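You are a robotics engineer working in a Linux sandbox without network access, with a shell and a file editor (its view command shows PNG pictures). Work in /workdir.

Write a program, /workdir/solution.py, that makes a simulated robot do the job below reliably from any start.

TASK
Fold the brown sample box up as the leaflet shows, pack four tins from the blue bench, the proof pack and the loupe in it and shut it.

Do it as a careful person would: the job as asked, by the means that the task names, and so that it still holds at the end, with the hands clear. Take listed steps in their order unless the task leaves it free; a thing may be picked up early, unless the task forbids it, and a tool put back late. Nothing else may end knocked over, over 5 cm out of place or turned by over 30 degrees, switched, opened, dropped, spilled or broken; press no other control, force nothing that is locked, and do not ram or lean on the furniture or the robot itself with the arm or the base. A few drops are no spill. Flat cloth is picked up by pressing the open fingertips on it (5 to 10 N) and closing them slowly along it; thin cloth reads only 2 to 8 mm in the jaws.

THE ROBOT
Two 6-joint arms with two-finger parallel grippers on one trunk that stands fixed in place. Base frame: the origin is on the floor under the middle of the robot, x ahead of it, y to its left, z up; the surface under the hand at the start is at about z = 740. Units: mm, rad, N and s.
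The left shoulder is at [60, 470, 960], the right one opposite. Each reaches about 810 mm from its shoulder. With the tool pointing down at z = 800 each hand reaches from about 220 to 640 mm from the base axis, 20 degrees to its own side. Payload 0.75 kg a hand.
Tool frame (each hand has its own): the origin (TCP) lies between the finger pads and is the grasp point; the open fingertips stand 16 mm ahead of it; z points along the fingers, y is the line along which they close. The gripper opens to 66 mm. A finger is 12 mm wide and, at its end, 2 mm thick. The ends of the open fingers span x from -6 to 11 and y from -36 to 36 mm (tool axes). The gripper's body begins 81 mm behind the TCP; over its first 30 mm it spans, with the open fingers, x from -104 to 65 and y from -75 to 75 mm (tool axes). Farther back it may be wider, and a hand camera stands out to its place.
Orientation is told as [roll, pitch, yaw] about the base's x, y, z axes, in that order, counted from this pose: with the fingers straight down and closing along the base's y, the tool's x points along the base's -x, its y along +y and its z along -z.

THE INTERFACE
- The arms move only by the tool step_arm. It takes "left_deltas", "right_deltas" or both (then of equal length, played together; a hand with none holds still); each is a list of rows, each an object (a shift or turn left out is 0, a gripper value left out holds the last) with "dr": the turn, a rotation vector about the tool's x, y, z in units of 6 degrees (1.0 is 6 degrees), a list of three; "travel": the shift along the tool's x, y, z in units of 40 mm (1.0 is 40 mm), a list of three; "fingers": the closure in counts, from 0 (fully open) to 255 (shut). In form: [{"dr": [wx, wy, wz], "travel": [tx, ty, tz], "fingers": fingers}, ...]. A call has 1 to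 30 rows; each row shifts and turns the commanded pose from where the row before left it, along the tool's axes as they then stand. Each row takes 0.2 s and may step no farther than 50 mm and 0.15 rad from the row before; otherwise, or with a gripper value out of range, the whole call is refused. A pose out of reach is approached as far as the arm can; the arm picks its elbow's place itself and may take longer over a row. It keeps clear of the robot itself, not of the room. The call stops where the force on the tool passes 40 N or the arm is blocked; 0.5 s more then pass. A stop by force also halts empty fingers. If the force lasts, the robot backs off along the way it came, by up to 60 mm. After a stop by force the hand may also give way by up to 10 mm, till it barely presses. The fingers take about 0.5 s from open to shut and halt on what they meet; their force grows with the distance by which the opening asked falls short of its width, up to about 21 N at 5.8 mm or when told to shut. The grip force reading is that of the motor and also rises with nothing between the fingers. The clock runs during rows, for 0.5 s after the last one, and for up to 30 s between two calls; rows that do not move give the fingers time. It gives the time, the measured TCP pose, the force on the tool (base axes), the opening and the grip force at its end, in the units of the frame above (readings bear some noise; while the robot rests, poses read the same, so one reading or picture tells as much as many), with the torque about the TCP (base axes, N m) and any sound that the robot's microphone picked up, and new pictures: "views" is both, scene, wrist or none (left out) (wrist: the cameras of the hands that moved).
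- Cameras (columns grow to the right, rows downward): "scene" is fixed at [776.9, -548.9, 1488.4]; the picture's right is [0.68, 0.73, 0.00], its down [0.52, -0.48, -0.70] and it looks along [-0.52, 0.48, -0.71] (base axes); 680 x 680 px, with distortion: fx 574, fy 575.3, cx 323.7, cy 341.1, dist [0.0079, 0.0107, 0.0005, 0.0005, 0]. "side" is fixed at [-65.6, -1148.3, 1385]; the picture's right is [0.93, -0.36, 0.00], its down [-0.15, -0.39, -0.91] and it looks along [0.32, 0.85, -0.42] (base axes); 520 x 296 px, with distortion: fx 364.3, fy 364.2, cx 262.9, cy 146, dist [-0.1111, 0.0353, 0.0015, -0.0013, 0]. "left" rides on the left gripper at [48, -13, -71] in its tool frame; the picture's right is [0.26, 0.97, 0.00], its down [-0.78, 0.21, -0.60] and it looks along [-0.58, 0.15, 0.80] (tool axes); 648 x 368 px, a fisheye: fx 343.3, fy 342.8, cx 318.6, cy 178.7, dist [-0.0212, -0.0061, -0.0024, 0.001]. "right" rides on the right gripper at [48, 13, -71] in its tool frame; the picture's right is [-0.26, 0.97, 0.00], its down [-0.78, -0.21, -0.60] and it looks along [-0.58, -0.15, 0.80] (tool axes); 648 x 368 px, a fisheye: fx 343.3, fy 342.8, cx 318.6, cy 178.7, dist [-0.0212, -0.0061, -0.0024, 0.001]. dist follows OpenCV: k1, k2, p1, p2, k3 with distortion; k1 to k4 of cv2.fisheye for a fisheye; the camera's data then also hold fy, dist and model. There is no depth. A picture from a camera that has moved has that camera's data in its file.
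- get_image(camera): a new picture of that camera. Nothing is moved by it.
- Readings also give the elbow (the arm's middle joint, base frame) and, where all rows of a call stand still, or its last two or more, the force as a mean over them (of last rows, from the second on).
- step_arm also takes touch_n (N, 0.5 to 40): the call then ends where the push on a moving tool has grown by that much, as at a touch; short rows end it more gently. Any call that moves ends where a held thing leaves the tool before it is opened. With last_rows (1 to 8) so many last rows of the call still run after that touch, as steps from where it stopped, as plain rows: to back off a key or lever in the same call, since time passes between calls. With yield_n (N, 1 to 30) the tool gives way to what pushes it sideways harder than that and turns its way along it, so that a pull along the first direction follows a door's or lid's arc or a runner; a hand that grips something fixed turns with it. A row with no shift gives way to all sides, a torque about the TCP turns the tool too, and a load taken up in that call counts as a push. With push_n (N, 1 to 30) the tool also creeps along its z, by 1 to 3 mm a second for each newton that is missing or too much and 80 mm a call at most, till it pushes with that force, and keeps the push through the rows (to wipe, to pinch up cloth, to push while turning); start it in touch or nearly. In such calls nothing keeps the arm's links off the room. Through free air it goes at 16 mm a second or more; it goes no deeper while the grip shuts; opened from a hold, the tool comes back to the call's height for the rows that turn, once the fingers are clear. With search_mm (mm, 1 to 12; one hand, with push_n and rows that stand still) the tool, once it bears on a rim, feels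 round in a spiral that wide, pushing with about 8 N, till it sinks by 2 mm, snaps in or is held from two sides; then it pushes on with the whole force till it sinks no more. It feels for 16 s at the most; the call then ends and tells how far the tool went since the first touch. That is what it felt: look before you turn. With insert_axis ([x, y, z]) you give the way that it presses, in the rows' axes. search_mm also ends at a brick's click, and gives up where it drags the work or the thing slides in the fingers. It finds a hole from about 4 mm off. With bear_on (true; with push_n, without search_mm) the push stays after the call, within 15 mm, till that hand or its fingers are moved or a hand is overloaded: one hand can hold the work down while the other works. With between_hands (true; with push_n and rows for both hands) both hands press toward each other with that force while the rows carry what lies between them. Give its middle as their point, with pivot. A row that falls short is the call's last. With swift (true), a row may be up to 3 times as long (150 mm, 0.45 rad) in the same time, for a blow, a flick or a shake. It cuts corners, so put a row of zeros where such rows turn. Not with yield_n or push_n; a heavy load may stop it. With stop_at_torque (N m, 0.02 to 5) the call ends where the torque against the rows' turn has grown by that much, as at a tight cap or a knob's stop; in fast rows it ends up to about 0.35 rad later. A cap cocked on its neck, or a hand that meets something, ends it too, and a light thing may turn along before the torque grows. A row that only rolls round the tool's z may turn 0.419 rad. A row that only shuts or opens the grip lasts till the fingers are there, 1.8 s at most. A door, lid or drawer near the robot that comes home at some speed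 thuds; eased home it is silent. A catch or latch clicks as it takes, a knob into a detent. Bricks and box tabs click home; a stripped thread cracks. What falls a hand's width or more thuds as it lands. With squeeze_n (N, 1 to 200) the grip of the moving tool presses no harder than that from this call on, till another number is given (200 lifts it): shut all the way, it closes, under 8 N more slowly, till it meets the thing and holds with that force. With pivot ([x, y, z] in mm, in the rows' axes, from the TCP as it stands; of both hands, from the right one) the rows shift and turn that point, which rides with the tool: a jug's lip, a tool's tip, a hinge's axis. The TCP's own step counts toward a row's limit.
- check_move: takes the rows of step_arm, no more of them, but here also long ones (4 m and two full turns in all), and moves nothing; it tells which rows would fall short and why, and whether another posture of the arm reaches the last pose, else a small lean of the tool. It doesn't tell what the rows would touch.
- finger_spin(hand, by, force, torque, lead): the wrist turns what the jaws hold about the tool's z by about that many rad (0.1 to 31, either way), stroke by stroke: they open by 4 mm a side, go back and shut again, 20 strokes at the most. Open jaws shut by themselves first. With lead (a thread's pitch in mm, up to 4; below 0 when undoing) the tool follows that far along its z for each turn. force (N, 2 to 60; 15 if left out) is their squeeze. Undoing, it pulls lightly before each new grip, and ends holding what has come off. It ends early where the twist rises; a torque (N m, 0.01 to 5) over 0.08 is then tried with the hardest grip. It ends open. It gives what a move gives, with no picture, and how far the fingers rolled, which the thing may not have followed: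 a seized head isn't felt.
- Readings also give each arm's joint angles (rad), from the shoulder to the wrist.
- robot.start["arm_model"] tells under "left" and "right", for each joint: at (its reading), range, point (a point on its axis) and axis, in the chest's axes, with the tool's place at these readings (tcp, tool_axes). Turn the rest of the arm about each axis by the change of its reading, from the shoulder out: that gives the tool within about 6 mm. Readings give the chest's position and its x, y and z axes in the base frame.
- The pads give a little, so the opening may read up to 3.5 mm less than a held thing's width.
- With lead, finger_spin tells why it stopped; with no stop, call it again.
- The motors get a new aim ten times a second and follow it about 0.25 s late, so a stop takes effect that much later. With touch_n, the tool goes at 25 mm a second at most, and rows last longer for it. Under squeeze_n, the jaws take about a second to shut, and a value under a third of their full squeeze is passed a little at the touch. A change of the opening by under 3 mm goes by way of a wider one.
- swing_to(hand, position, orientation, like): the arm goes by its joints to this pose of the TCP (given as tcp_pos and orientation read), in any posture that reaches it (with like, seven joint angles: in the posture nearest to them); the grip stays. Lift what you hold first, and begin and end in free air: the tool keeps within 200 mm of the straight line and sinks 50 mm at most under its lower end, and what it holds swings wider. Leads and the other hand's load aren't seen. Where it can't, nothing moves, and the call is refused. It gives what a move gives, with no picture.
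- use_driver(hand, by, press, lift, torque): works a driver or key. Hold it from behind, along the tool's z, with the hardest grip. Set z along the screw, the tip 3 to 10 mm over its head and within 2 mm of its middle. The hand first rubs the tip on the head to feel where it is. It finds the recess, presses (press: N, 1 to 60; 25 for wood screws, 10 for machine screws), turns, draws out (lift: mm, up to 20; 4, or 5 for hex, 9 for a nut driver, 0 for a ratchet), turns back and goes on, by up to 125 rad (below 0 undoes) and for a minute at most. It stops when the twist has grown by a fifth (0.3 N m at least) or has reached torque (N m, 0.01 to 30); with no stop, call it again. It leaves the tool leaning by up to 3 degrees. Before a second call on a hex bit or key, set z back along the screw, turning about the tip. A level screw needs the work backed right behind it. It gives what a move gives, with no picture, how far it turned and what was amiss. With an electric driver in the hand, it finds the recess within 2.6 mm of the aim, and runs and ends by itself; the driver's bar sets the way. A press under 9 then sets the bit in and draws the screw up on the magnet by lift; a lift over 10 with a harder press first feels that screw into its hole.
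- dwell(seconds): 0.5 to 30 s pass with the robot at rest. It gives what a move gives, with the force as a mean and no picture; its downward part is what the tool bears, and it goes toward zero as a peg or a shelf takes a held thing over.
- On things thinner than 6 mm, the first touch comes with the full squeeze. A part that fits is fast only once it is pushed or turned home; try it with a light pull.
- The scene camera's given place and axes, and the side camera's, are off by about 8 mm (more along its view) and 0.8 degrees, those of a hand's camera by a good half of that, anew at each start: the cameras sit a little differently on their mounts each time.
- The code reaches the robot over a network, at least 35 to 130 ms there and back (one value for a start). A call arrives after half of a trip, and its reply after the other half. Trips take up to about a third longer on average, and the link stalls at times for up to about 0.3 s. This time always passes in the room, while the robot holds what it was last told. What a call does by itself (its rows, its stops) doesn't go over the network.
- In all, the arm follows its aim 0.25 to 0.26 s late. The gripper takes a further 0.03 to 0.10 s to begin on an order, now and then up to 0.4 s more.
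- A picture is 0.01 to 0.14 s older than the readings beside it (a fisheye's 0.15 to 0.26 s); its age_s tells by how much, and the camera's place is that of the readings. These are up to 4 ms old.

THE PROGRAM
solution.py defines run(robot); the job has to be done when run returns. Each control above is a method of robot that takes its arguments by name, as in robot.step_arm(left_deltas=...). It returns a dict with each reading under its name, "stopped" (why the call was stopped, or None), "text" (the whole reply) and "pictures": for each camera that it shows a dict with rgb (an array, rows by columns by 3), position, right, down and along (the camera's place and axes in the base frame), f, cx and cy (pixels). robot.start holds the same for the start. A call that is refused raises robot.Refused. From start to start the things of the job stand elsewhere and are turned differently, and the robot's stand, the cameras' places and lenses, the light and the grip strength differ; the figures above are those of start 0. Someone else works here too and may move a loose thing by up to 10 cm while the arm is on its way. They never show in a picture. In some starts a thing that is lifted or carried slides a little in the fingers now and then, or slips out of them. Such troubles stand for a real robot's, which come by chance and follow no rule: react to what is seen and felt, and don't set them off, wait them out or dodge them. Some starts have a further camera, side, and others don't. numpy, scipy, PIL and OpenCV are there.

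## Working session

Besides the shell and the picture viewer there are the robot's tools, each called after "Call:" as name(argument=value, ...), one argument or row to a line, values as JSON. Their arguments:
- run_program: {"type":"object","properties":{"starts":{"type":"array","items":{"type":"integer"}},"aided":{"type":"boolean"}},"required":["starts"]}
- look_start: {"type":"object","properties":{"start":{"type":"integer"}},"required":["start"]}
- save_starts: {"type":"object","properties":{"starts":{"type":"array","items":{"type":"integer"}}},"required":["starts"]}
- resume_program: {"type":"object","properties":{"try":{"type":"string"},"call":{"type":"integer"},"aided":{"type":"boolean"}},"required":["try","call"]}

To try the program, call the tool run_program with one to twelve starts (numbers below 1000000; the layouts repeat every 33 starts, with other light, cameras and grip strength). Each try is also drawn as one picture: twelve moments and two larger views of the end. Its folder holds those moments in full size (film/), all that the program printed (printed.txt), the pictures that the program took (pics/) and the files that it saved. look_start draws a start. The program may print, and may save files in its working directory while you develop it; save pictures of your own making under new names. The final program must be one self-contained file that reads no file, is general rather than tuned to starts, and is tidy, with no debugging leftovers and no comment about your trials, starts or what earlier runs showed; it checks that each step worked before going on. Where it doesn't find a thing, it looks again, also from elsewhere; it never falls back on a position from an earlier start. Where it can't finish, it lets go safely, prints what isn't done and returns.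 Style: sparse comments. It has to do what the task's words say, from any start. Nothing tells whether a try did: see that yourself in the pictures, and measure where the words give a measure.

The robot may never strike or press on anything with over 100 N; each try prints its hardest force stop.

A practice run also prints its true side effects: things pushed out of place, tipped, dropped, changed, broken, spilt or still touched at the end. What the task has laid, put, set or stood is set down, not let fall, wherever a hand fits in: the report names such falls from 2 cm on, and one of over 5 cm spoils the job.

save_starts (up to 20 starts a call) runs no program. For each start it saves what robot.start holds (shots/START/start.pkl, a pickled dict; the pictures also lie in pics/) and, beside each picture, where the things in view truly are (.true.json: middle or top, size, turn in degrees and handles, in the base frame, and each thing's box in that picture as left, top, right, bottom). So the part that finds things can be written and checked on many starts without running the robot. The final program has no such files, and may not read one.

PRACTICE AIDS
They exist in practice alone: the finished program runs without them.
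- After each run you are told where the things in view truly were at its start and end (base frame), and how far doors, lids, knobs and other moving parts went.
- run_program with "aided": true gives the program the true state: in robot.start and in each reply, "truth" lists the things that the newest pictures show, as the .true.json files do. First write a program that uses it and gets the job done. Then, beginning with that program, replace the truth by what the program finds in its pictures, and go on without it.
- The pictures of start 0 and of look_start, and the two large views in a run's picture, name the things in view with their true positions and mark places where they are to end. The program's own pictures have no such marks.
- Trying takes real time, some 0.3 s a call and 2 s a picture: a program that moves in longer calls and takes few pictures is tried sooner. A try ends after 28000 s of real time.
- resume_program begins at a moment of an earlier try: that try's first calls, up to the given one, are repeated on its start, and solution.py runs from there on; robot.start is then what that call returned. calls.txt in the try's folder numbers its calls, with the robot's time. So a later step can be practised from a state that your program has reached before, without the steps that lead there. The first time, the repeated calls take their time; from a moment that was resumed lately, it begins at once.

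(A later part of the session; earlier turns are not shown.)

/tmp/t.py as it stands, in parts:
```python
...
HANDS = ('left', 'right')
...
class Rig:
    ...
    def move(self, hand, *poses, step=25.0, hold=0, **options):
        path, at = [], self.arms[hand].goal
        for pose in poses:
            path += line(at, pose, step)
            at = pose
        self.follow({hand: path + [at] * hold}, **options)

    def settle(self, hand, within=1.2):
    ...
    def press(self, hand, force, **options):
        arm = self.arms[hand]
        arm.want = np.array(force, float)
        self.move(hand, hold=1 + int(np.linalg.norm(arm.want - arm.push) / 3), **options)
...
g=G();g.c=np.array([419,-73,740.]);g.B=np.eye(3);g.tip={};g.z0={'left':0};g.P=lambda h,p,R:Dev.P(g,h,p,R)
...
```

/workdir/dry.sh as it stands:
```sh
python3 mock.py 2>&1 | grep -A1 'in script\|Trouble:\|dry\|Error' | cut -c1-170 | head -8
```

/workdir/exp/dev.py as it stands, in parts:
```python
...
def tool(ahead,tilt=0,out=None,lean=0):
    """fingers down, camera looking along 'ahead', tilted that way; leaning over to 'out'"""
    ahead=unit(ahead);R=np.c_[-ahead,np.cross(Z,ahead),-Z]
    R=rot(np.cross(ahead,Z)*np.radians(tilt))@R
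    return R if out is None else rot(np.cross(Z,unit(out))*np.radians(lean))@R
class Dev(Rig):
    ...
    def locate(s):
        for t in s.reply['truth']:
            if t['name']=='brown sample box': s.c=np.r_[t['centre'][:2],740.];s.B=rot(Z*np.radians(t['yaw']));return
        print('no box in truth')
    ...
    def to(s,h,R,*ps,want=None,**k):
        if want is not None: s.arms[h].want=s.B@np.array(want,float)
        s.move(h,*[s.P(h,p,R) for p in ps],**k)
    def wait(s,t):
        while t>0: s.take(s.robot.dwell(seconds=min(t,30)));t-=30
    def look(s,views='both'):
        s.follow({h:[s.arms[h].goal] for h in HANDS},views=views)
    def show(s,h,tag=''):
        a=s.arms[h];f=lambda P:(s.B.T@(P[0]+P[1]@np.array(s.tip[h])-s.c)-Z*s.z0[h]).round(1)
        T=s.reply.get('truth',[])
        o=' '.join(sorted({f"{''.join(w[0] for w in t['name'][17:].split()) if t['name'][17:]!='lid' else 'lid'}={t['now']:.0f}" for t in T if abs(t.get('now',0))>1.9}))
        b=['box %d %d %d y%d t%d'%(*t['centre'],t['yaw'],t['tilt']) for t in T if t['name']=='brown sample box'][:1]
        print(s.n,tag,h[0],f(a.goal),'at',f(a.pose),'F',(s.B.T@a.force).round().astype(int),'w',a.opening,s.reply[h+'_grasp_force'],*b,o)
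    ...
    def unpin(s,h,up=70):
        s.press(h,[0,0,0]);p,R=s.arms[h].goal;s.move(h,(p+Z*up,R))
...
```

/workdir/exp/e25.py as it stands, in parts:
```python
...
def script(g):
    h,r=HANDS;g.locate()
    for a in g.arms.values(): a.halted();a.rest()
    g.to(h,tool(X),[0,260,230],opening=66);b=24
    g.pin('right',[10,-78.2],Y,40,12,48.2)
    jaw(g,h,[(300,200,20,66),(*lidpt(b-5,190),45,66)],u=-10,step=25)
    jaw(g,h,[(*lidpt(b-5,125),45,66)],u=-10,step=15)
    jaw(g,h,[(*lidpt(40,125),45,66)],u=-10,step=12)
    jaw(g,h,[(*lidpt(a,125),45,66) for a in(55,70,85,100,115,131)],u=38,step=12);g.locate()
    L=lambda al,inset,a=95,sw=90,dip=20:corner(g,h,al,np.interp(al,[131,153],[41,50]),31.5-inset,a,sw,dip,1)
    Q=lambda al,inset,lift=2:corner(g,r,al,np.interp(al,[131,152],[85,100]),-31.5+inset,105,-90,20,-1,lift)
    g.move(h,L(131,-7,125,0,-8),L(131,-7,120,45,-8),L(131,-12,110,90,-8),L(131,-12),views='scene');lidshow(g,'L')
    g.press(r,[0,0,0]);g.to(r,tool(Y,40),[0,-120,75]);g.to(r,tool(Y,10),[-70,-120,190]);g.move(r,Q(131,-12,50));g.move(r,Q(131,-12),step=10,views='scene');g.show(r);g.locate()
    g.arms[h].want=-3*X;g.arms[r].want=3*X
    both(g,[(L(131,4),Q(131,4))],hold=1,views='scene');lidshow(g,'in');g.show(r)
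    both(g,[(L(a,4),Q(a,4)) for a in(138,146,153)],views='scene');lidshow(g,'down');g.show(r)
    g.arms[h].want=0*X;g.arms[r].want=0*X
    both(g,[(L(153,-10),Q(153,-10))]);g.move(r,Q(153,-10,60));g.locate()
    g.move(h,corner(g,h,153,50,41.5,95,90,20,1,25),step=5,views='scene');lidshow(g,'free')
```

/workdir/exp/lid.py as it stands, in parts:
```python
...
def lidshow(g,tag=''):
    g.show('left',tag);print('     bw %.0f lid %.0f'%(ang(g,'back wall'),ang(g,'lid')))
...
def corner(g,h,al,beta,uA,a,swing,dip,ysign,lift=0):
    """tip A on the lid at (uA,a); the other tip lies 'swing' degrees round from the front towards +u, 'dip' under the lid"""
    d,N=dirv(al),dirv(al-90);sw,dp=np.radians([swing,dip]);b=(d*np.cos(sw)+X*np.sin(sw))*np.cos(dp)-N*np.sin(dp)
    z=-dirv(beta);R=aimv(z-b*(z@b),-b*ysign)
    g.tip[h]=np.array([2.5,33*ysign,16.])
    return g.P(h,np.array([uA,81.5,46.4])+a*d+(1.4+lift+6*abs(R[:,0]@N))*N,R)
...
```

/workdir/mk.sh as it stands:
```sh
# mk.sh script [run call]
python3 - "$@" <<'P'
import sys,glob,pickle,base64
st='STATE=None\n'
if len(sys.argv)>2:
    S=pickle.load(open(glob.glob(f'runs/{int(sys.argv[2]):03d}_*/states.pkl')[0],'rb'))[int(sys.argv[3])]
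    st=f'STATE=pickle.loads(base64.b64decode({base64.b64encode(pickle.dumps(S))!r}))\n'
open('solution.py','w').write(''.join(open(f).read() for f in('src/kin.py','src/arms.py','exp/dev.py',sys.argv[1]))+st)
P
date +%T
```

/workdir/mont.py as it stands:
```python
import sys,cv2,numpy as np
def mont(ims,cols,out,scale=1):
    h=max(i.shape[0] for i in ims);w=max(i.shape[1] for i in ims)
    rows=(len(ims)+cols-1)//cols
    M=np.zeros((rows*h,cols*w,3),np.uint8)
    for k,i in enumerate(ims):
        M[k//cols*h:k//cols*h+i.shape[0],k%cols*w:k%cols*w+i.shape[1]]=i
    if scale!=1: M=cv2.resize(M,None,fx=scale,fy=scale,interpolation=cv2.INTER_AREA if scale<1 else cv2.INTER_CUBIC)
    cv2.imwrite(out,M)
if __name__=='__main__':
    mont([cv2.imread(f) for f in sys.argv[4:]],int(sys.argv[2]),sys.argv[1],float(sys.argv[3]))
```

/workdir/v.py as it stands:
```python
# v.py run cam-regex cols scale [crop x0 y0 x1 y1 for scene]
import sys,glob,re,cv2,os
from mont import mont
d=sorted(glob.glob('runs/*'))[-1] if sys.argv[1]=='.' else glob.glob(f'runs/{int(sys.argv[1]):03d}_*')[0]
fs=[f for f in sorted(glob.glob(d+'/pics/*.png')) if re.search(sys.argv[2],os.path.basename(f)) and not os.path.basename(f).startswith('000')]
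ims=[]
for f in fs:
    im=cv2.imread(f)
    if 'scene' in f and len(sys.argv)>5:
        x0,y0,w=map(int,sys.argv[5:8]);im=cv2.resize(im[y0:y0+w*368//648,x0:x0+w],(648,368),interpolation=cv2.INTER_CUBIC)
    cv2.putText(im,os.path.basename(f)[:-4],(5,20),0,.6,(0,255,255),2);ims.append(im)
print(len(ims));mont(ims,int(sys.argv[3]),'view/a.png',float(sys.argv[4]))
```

View /workdir/view/a.png

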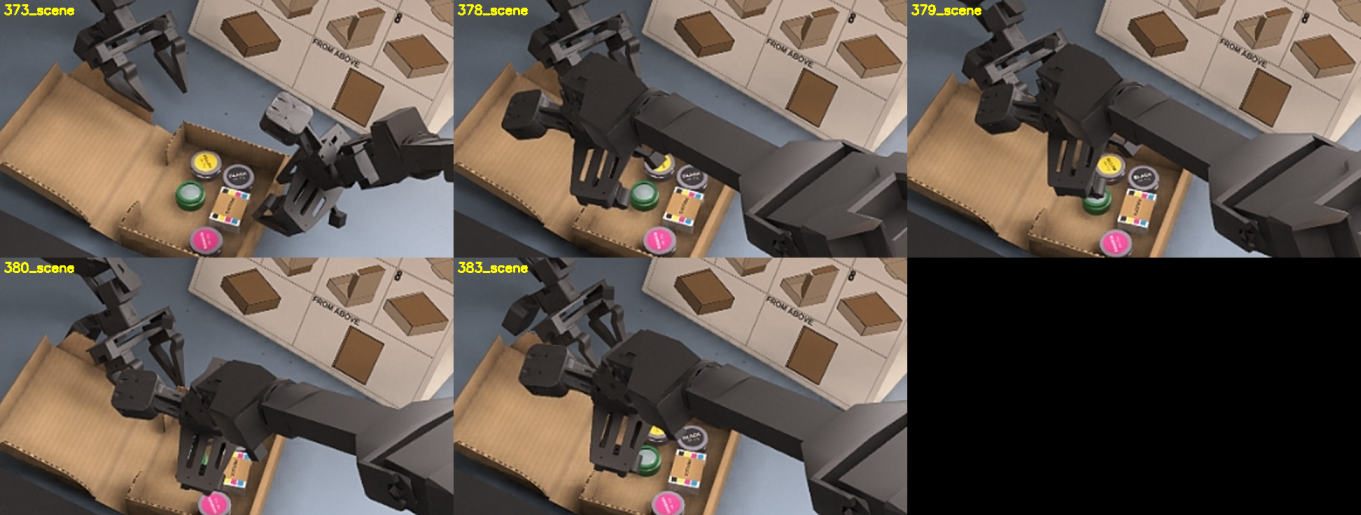

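```bash
cd /workdir && sed -i 's/for a in g.arms.values(): a.halted();a.rest()/for a in g.arms.values(): a.read(g.reply);a.halted();a.rest()/' exp/e25.py; sh mk.sh exp/e25.py 41 300
```

```text
23:42:01
```

Call:
resume_program(
  try="041_start24",
  call=300,
  aided=true,
)

```text
start 24: the program ran to its end; ended at 628 s after 22 calls; force stops 0; side effects: ink box lid is still touched; ink blue was dropped, not set down; tin was let fall 7 cm into its place; picture: runs/043_start24/film.png
truly, at the start (base frame, mm): brown sample box middle [358.0, -62.0, 741.0], turned -2.0 degrees; tin middle [462.0, -279.0, 749.0], turned -76.0 degrees; brown sample box inside top [358.0, -60.0, 743.0], turned -2.0 degrees; tin middle [549.0, -331.0, 749.0], turned 8.0 degrees; tin middle [270.0, 390.0, 749.0], turned 169.0 degrees; tin middle [610.0, 250.0, 749.0], turned -110.0 degrees; proof pack middle [386.0, -320.0, 749.0], turned 150.0 degrees; loupe middle [537.0, 337.0, 749.0], turned 175.0 degrees; brown sample box inner wall middle [353.0, -217.0, 741.0], turned to 0.0 degrees (shut 90.0, open 0.0); brown sample box wall top middle [354.0, -192.0, 741.0], turned to -0.0 degrees (shut 90.0, open 0.0); brown sample box front wall middle [355.0, -166.0, 741.0], turned to -0.0 degrees (shut 90.0, open 0.0); brown sample box lid middle [363.0, 141.0, 741.0], turned to 0.0 degrees (shut 90.0, open 0.0); brown sample box left lid wing middle [254.0, 147.0, 741.0], turned to 0.0 degrees (shut 90.0, open 0.0); brown sample box back wall middle [360.0, 42.0, 741.0], turned to -0.0 degrees (shut 90.0, open 0.0); brown sample box right front ear middle [474.0, -172.0, 741.0], turned to -0.0 degrees (shut 90.0, open 0.0); brown sample box left back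 ear middle [242.0, 45.0, 741.0], turned to 0.0 degrees (shut 90.0, open 0.0)
truly, at the end (base frame, mm): brown sample box middle [364.0, -22.0, 741.0], turned -1.0 degrees; tin middle [418.0, -46.0, 752.0], turned -57.0 degrees; brown sample box inside top [364.0, -20.0, 743.0], turned -1.0 degrees; tin middle [306.0, -45.0, 752.0], turned 35.0 degrees; tin middle [424.0, 5.0, 752.0], turned -134.0 degrees; tin middle [256.0, 426.0, 749.0], turned 176.0 degrees; proof pack middle [368.0, -54.0, 752.0], turned -176.0 degrees; loupe middle [370.0, 5.0, 752.0], turned 144.0 degrees; brown sample box right lid wing middle [456.0, -19.0, 814.0], turned to 88.6 degrees (shut 90.0, open 0.0); brown sample box lid middle [364.0, -6.0, 827.0], turned to 57.7 degrees (shut 90.0, open 0.0); brown sample box left lid wing middle [271.0, -15.0, 814.0], turned to 87.7 degrees (shut 90.0, open 0.0); brown sample box right side middle [460.0, -24.0, 764.0], turned to 90.8 degrees (shut 90.0, open 0.0); brown sample box right back ear middle [436.0, 55.0, 764.0], turned to 90.0 degrees (shut 90.0, open 0.0); brown sample box lid flap middle [362.0, -84.0, 854.0], turned to 75.2 degrees (shut 90.0, open 0.0); brown sample box back wall middle [365.0, 60.0, 764.0], turned to 90.5 degrees (shut 90.0, open 0.0); brown sample box left side middle [267.0, -19.0, 764.0], turned to 90.1 degrees (shut 90.0, open 0.0)
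truly, parts that move: brown sample box inner wall turns from 90 (shut) to 0 (open) degrees: 0 at the start, 0 to 89.1 on the way, 89 at the end; brown sample box wall top turns from 90 (shut) to 0 (open) degrees: -0 at the start, -0 to 90.1 on the way, 90.1 at the end; brown sample box front wall turns from 90 (shut) to 0 (open) degrees: -0 at the start, -0 to 89.4 on the way, 89.3 at the end; brown sample box lid turns from 90 (shut) to 0 (open) degrees: 0 at the start, -0.8 to 60.2 on the way, 57.7 at the end; brown sample box left lid wing turns from 90 (shut) to 0 (open) degrees: 0 at the start, 0 to 111.1 on the way, 87.7 at the end; brown sample box back wall turns from 90 (shut) to 0 (open) degrees: -0 at the start, -0 to 90.6 on the way, 90.5 at the end; brown sample box right front ear turns from 90 (shut) to 0 (open) degrees: -0 at the start, -0 to -0 on the way, -0 at the end; brown sample box left back ear turns from 90 (shut) to 0 (open) degrees: 0 at the start, 0 to 90 on the way, 90 at the end
312 L l [ 43.5  20.2 119. ] at [ 42.3  22.6 115.2] F [-13   8   3] w 66.0 0.2 box 362 -18 741 y-1 t0 fw=89 iw=89 lf=75 lid=36 rbe=90 rlw=69 rs=91 wt=90
     bw 90 lid 36
317  r [-43.5  18.2 130.5] at [-43.   20.2 133.4] F [ 5 15 -2] w 66.0 0.1 box 362 -19 741 y-1 t0 bw=91 lf=75 lid=37 llw=78 ls=90 rbe=90 rlw=69 rs=91
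318 in l [ 27.5  20.2 119. ] at [ 24.   23.  112.5] F [20 -9 -6] w 66.0 0.0 box 361 -20 741 y-1 t0 bw=90 lf=75 lid=38 llw=110 ls=90 rbe=90 rlw=109 rs=91
     bw 90 lid 38
318  r [-27.5  18.2 130.5] at [-28.7  19.5 132.3] F [-10 -13   2] w 66.0 0.3 box 361 -20 741 y-1 t0 bw=90 lf=75 lid=38 llw=110 ls=90 rbe=90 rlw=109 rs=91
319 down l [27.5 -1.9 92. ] at [24.1  1.8 89.7] F [-5  8  3] w 66.0 0.0 box 361 -21 741 y-1 t0 lf=75 lid=60 llw=111 ls=90 rbe=90 rlw=109 rs=91 wt=90
     bw 90 lid 60
319  r [-27.5  -8.9 100.2] at [-28.   -6.8 102.8] F [-1 11 -3] w 66.0 0.5 box 361 -21 741 y-1 t0 lf=75 lid=60 llw=111 ls=90 rbe=90 rlw=109 rs=91 wt=90
322 free l [ 41.5   9.5 114.3] at [ 38.6  11.4 109.2] F [ 17 -13  -6] w 66.0 0.0 box 364 -22 741 y-1 t0 bw=90 lf=75 lid=58 llw=88 ls=90 rbe=90 rlw=89 rs=91
     bw 90 lid 58
```

```bash
cd /workdir && python3 v.py . 'scene' 3 .7 160 240 360
```

```text
5
```

View /workdir/view/a.png

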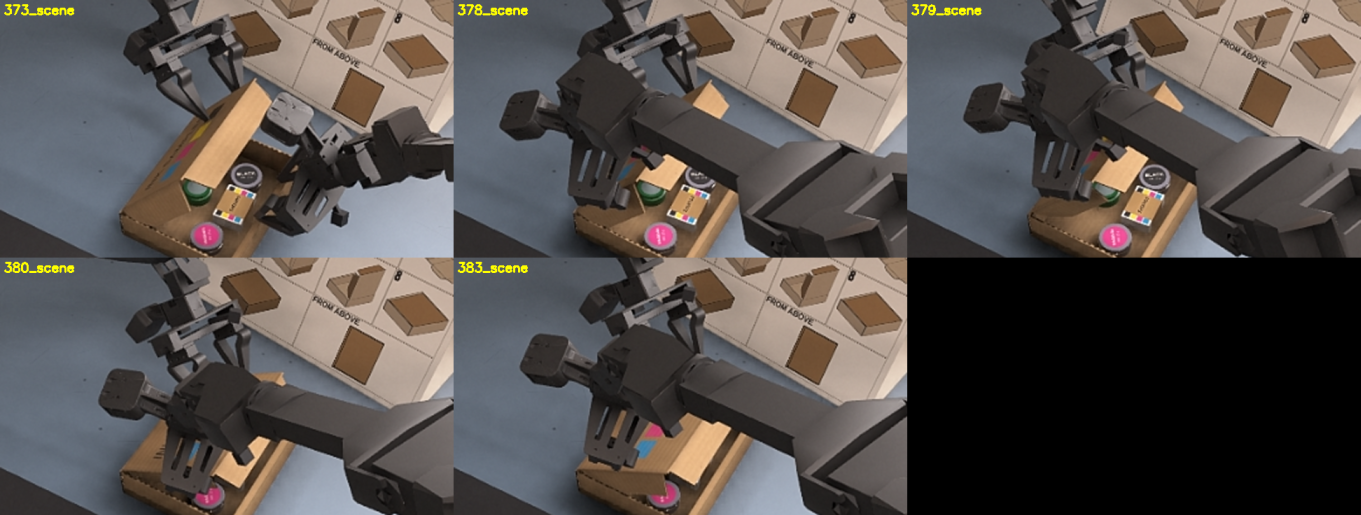

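```bash
cd /workdir; cat exp/lid.py > exp/e26.py; cat >> exp/e26.py <<'E'
def script(g):
    h,r=HANDS;g.locate()
    g.tip[h]=np.array([8.5,0,16.]);R=tool(Y,-40)
    g.to(h,R,[40,90,150],[0,115,70]);g.to(h,R,[0,100,27],step=12);g.settle(h);g.wait(3);g.look();g.locate();lidshow(g,'free')
    g.to(h,R,[0,83,27],step=4)
    Q=lambda al,inset,lift=0,dip=18:corner(g,r,al,al-80,0,92-inset,0,dip,1,lift)
    g.move(r,Q(148,-22,60));g.move(r,Q(148,-22,3),step=10,views='scene');g.show(r)
    g.arms[h].want=-2*Y;g.arms[r].want=2*Y
    g.move(r,Q(156,-20),Q(158,3),step=5,hold=1,views='scene');g.show(r,'in')
    g.move(r,Q(166,3),Q(171,3),step=5,views='scene');g.show(r,'down')
    g.arms[h].want=0*Y;g.arms[r].want=0*Y
    g.move(r,Q(172,-3,0,-5),Q(180,-3,0,-10),step=5);g.show(r,'shut');g.press(r,[0,0,-8],views='scene');g.show(r,'press');g.wait(15)
    g.unpin(r,90);g.to(h,R,[0,130,60]);g.look();g.show(r,'free');g.wait(20);g.to(r,tool(X),[0,-200,150],views='scene');g.show(r,'end')
E
sh mk.sh exp/e26.py 43 322; sh dry.sh
```

```text
23:44:41
dry run ok, calls 18
```

Call:
resume_program(
  try="043_start24",
  call=322,
  aided=true,
)

```text
start 24: the program ran to its end; ended at 696 s after 20 calls; force stops 0; side effects: ink box lid is still touched; picture: runs/044_start24/film.png
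truly, at the start (base frame, mm): brown sample box middle [358.0, -62.0, 741.0], turned -2.0 degrees; tin middle [462.0, -279.0, 749.0], turned -76.0 degrees; brown sample box inside top [358.0, -60.0, 743.0], turned -2.0 degrees; tin middle [549.0, -331.0, 749.0], turned 8.0 degrees; tin middle [270.0, 390.0, 749.0], turned 169.0 degrees; tin middle [610.0, 250.0, 749.0], turned -110.0 degrees; proof pack middle [386.0, -320.0, 749.0], turned 150.0 degrees; loupe middle [537.0, 337.0, 749.0], turned 175.0 degrees; brown sample box inner wall middle [353.0, -217.0, 741.0], turned to 0.0 degrees (shut 90.0, open 0.0); brown sample box wall top middle [354.0, -192.0, 741.0], turned to -0.0 degrees (shut 90.0, open 0.0); brown sample box front wall middle [355.0, -166.0, 741.0], turned to -0.0 degrees (shut 90.0, open 0.0); brown sample box lid middle [363.0, 141.0, 741.0], turned to 0.0 degrees (shut 90.0, open 0.0); brown sample box left lid wing middle [254.0, 147.0, 741.0], turned to 0.0 degrees (shut 90.0, open 0.0); brown sample box back wall middle [360.0, 42.0, 741.0], turned to -0.0 degrees (shut 90.0, open 0.0); brown sample box right front ear middle [474.0, -172.0, 741.0], turned to -0.0 degrees (shut 90.0, open 0.0); brown sample box left back ear middle [242.0, 45.0, 741.0], turned to 0.0 degrees (shut 90.0, open 0.0)
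truly, at the end (base frame, mm): brown sample box middle [367.0, -208.0, 741.0], turned 13.0 degrees; tin middle [425.0, -218.0, 752.0], turned -42.0 degrees; brown sample box inside top [367.0, -207.0, 743.0], turned 13.0 degrees; tin middle [315.0, -241.0, 752.0], turned 50.0 degrees; tin middle [417.0, -163.0, 752.0], turned -120.0 degrees; tin middle [256.0, 426.0, 749.0], turned 176.0 degrees; proof pack middle [378.0, -237.0, 752.0], turned -161.0 degrees; loupe middle [365.0, -175.0, 752.0], turned 157.0 degrees; brown sample box lid flap middle [375.0, -242.0, 887.0], turned to 84.1 degrees (shut 90.0, open 0.0); brown sample box lid middle [360.0, -177.0, 842.0], turned to 46.1 degrees (shut 90.0, open 0.0); brown sample box wall top middle [385.0, -285.0, 787.0], turned to 90.1 degrees (shut 90.0, open 0.0); brown sample box left lid wing middle [269.0, -213.0, 833.0], turned to 73.6 degrees (shut 90.0, open 0.0); brown sample box inner wall middle [384.0, -281.0, 764.0], turned to 89.0 degrees (shut 90.0, open 0.0); brown sample box right lid wing middle [460.0, -168.0, 834.0], turned to 64.4 degrees (shut 90.0, open 0.0); brown sample box front wall middle [385.0, -288.0, 764.0], turned to 89.3 degrees (shut 90.0, open 0.0); brown sample box left side middle [273.0, -230.0, 764.0], turned to 89.2 degrees (shut 90.0, open 0.0)
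truly, parts that move: brown sample box inner wall turns from 90 (shut) to 0 (open) degrees: 0 at the start, 0 to 89.1 on the way, 89 at the end; brown sample box wall top turns from 90 (shut) to 0 (open) degrees: -0 at the start, -0 to 90.1 on the way, 90.1 at the end; brown sample box front wall turns from 90 (shut) to 0 (open) degrees: -0 at the start, -0 to 89.4 on the way, 89.3 at the end; brown sample box lid turns from 90 (shut) to 0 (open) degrees: 0 at the start, -0.8 to 60.2 on the way, 46.1 at the end; brown sample box left lid wing turns from 90 (shut) to 0 (open) degrees: 0 at the start, 0 to 111.1 on the way, 73.6 at the end; brown sample box back wall turns from 90 (shut) to 0 (open) degrees: -0 at the start, -0 to 90.6 on the way, 72.6 at the end; brown sample box right front ear turns from 90 (shut) to 0 (open) degrees: -0 at the start, -0 to -0 on the way, -0 at the end; brown sample box left back ear turns from 90 (shut) to 0 (open) degrees: 0 at the start, 0 to 90.3 on the way, 90.3 at the end
328 free l [ -0. 100.  27.] at [  1.4 100.2  28.3] F [ 0  0 -5] w 66.0 0.1 box 364 -22 741 y-1 t0 bw=80 lbe=90 lf=75 lid=44 llw=78 ls=90 rbe=89 rlw=69
     bw 80 lid 44
331  r [  0.  -12.8 110.5] at [ -1.3  -2.3 134.8] F [ 8 16 13] w 66.0 0.0 box 368 -31 741 y-1 t0 bw=83 lbe=90 lf=75 lid=50 llw=75 rbe=89 rlw=66 wt=90
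332 in r [ 0.  -0.5 81. ] at [-5.5 14.8 95.8] F [-4 -5 13] w 66.0 0.1 box 366 -48 741 y0 t0 bw=84 lbe=90 lf=125 lid=49 llw=74 rbe=89 rlw=64 wt=90
333 down r [ 0.  -6.2 61.7] at [-7.  14.5 86.2] F [ 4 10 10] w 66.0 0.2 box 365 -57 741 y1 t0 bw=85 lbe=90 lf=119 lid=48 llw=74 rbe=89 rlw=64 wt=90
334 shut r [ -0.  -13.5  47.8] at [-6.  10.6 86.8] F [ 3 11 22] w 66.0 0.4 box 365 -61 741 y0 t0 bw=88 lbe=90 lf=140 lid=43 llw=74 rbe=89 rlw=64 wt=90
335 press r [ -0.  -13.5  47.8] at [-5.7 11.9 86. ] F [-6 -3 26] w 66.0 0.8 box 365 -61 741 y0 t0 bw=86 lbe=90 lf=140 lid=46 llw=74 rbe=89 rlw=64 wt=90
340 free r [ -0.  -13.5 137.8] at [ -2.1 -12.2 137. ] F [ 2  2 -5] w 66.0 0.0 box 370 -96 741 y0 t0 bw=74 lbe=90 lf=84 lid=37 llw=74 rbe=89 rlw=64 wt=90
342 end r [   0. -200.  150.] at [  -0.1 -198.8  152.4] F [8 7 0] w 66.0 0.1 box 367 -208 741 y13 t0 fw=89 iw=89 lf=84 lid=46 llw=74 ls=89 rlw=64 wt=90
```

```bash
cd /workdir && python3 v.py . 'scene' 4 .6 180 290 320
```

```text
8
```

View /workdir/view/a.png

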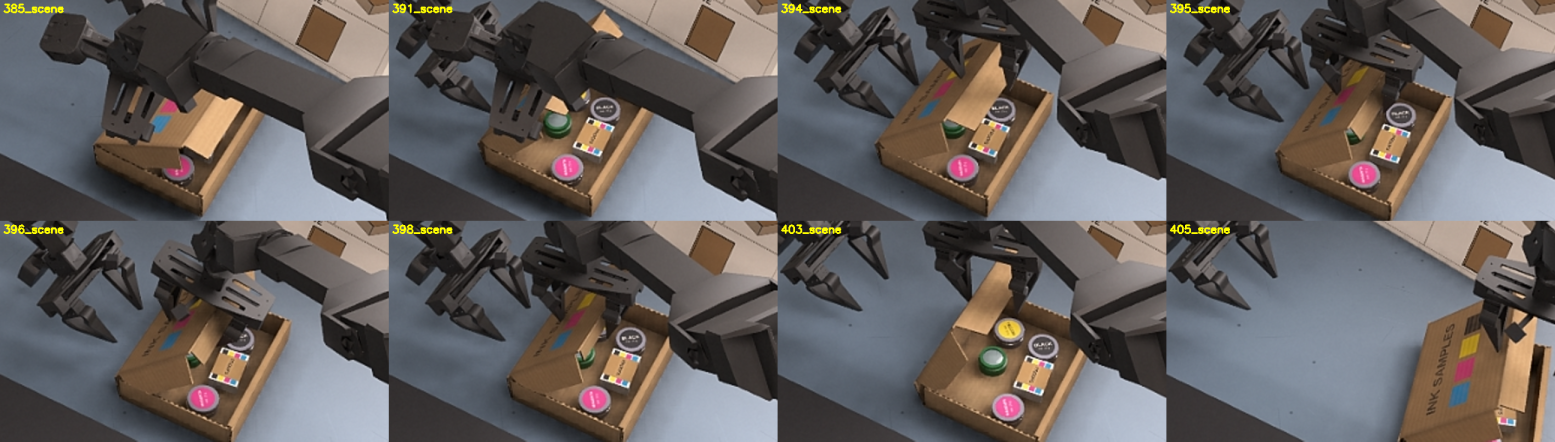

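```bash
cd /workdir; cat exp/lid.py > exp/e26.py; cat >> exp/e26.py <<'E'
def script(g):
    h,r=HANDS;g.locate()
    Q=lambda al,inset,lift=0,dip=18,u=-30:corner(g,r,al,al-80,u,92-inset,0,dip,-1,lift)
    g.move(r,Q(151,-22,60));g.move(r,Q(151,-22,20),step=10);g.settle(r);g.move(r,Q(155,-22),step=6,views='scene');g.show(r);g.locate()
    g.tip[h]=np.array([8.5,0,16.]);R=tool(Y,-40)
    a=g.arms[h];g.move(h,(a.goal[0]-a.goal[1][:,2]*40,a.goal[1]));g.to(h,R,[40,90,110],[0,115,70]);g.to(h,R,[-30,100,27],step=12);g.settle(h);g.look();g.locate();lidshow(g,'free')
    g.to(h,R,[-30,83,27],step=4)
    g.arms[h].want=-1.5*Y;g.arms[r].want=1.5*Y
    g.move(r,Q(158,-18),Q(159,2),step=5,hold=1,views='scene');g.show(r,'in')
    g.move(r,Q(166,2),Q(171,2),step=5,views='scene');g.show(r,'down')
    g.arms[h].want=0*Y;g.arms[r].want=0*Y
    g.move(r,Q(172,-3,0,-5),Q(180,-3,0,-10),step=5);g.show(r,'shut');g.press(r,[0,0,-8],views='scene');g.show(r,'press');g.wait(15)
    g.unpin(r,130);g.to(h,R,[0,130,60]);g.look();g.show(r,'free');g.wait(20);g.to(r,g.B.T@g.arms[r].goal[1],[0,-200,230],views='scene');g.show(r,'end')
E
sh mk.sh exp/e26.py 43 321; sh dry.sh
```

```text
23:49:27
dry run ok, calls 23
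```

Call:
resume_program(
  try="043_start24",
  call=321,
  aided=true,
)

```text
start 24: the program ran to its end; ended at 694 s after 24 calls; force stops 0; side effects: ink blue was dropped, not set down; tin was let fall 7 cm into its place; picture: runs/045_start24/film.png
truly, at the start (base frame, mm): brown sample box middle [358.0, -62.0, 741.0], turned -2.0 degrees; tin middle [462.0, -279.0, 749.0], turned -76.0 degrees; brown sample box inside top [358.0, -60.0, 743.0], turned -2.0 degrees; tin middle [549.0, -331.0, 749.0], turned 8.0 degrees; tin middle [270.0, 390.0, 749.0], turned 169.0 degrees; tin middle [610.0, 250.0, 749.0], turned -110.0 degrees; proof pack middle [386.0, -320.0, 749.0], turned 150.0 degrees; loupe middle [537.0, 337.0, 749.0], turned 175.0 degrees; brown sample box inner wall middle [353.0, -217.0, 741.0], turned to 0.0 degrees (shut 90.0, open 0.0); brown sample box wall top middle [354.0, -192.0, 741.0], turned to -0.0 degrees (shut 90.0, open 0.0); brown sample box front wall middle [355.0, -166.0, 741.0], turned to -0.0 degrees (shut 90.0, open 0.0); brown sample box lid middle [363.0, 141.0, 741.0], turned to 0.0 degrees (shut 90.0, open 0.0); brown sample box left lid wing middle [254.0, 147.0, 741.0], turned to 0.0 degrees (shut 90.0, open 0.0); brown sample box back wall middle [360.0, 42.0, 741.0], turned to -0.0 degrees (shut 90.0, open 0.0); brown sample box right front ear middle [474.0, -172.0, 741.0], turned to -0.0 degrees (shut 90.0, open 0.0); brown sample box left back ear middle [242.0, 45.0, 741.0], turned to 0.0 degrees (shut 90.0, open 0.0)
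truly, at the end (base frame, mm): brown sample box middle [363.0, -24.0, 741.0], turned -1.0 degrees; tin middle [417.0, -48.0, 752.0], turned -56.0 degrees; brown sample box inside top [363.0, -23.0, 743.0], turned -1.0 degrees; tin middle [306.0, -48.0, 752.0], turned 36.0 degrees; tin middle [423.0, 3.0, 752.0], turned -133.0 degrees; tin middle [256.0, 426.0, 749.0], turned 176.0 degrees; proof pack middle [368.0, -56.0, 752.0], turned -175.0 degrees; loupe middle [369.0, 2.0, 752.0], turned 145.0 degrees; brown sample box back wall middle [364.0, 58.0, 764.0], turned to 89.3 degrees (shut 90.0, open 0.0); brown sample box right back ear middle [434.0, 53.0, 764.0], turned to 89.5 degrees (shut 90.0, open 0.0); brown sample box left back ear middle [293.0, 55.0, 764.0], turned to 90.0 degrees (shut 90.0, open 0.0); brown sample box lid middle [363.0, -19.0, 788.0], turned to 89.6 degrees (shut 90.0, open 0.0); brown sample box right lid wing middle [456.0, -23.0, 771.0], turned to 87.8 degrees (shut 90.0, open 0.0); brown sample box left lid wing middle [270.0, -21.0, 771.0], turned to 87.6 degrees (shut 90.0, open 0.0); brown sample box right side middle [459.0, -25.0, 764.0], turned to 90.6 degrees (shut 90.0, open 0.0); brown sample box left side middle [266.0, -23.0, 764.0], turned to 90.0 degrees (shut 90.0, open 0.0)
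truly, parts that move: brown sample box inner wall turns from 90 (shut) to 0 (open) degrees: 0 at the start, 0 to 89.1 on the way, 89 at the end; brown sample box wall top turns from 90 (shut) to 0 (open) degrees: -0 at the start, -0 to 90.1 on the way, 90.1 at the end; brown sample box front wall turns from 90 (shut) to 0 (open) degrees: -0 at the start, -0 to 89.4 on the way, 89.3 at the end; brown sample box lid turns from 90 (shut) to 0 (open) degrees: 0 at the start, -0.8 to 89.6 on the way, 89.6 at the end; brown sample box left lid wing turns from 90 (shut) to 0 (open) degrees: 0 at the start, 0 to 111.1 on the way, 87.6 at the end; brown sample box back wall turns from 90 (shut) to 0 (open) degrees: -0 at the start, -0 to 90.6 on the way, 89.3 at the end; brown sample box right front ear turns from 90 (shut) to 0 (open) degrees: -0 at the start, -0 to -0 on the way, -0 at the end; brown sample box left back ear turns from 90 (shut) to 0 (open) degrees: 0 at the start, 0 to 90 on the way, 90 at the end
326  r [-30.  -21.2  95.8] at [-31.2 -19.   98.5] F [ 7 13  0] w 66.0 0.0 box 364 -22 741 y-1 t0 iw=89 lf=75 lid=62 llw=88 rbe=90 rlw=88 rs=91 wt=90
333 free l [-30. 100.  27.] at [-28.4  99.1  29.8] F [ 2 -1  4] w 66.0 0.2 box 364 -22 741 y-1 t0 bw=90 fw=89 iw=89 lbe=90 lf=75 lid=62 llw=88 wt=90
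     bw 90 lid 62
335 in r [-30.  -2.  80.] at [-31.7   1.1  80.1] F [ -7 -13   3] w 66.0 0.0 box 364 -22 741 y-1 t0 bw=89 fw=89 iw=89 lbe=90 lf=98 lid=68 llw=88 wt=90
336 down r [-30.   -7.2  61.9] at [-31.7  -3.3  65.6] F [ 7 10 -1] w 66.0 0.0 box 364 -22 741 y-1 t0 bw=89 fw=89 iw=89 lbe=90 lf=100 lid=79 llw=88 wt=90
337 shut r [-30.  -13.5  47.8] at [-31.3 -10.8  51.2] F [ 6 13 -1] w 66.0 0.0 box 363 -24 741 y-1 t0 bw=88 fw=89 iw=89 lbe=90 lf=90 lid=89 llw=88 wt=90
338 press r [-30.  -13.5  47.8] at [-31.4 -11.4  49.6] F [5 7 3] w 66.0 0.1 box 363 -24 741 y-1 t0 bw=89 fw=89 iw=89 lbe=90 lf=90 lid=90 llw=88 wt=90
343 free r [-30.  -13.5 177.8] at [-31.8 -12.1 180.2] F [ 6  9 -3] w 66.0 0.1 box 363 -24 741 y-1 t0 bw=89 lbe=90 lf=90 lid=90 llw=88 rbe=90 rlw=88 wt=90
345 end r [  -0. -200.  230.] at [  -0.3 -198.9  231.1] F [8 8 2] w 66.0 0.1 box 363 -24 741 y-1 t0 bw=89 lbe=90 lid=90 llw=88 ls=90 rbe=90 rlw=88 rs=91
```

```bash
cd /workdir && python3 v.py . 'scene' 4 .6 180 290 320
```

```text
7
```

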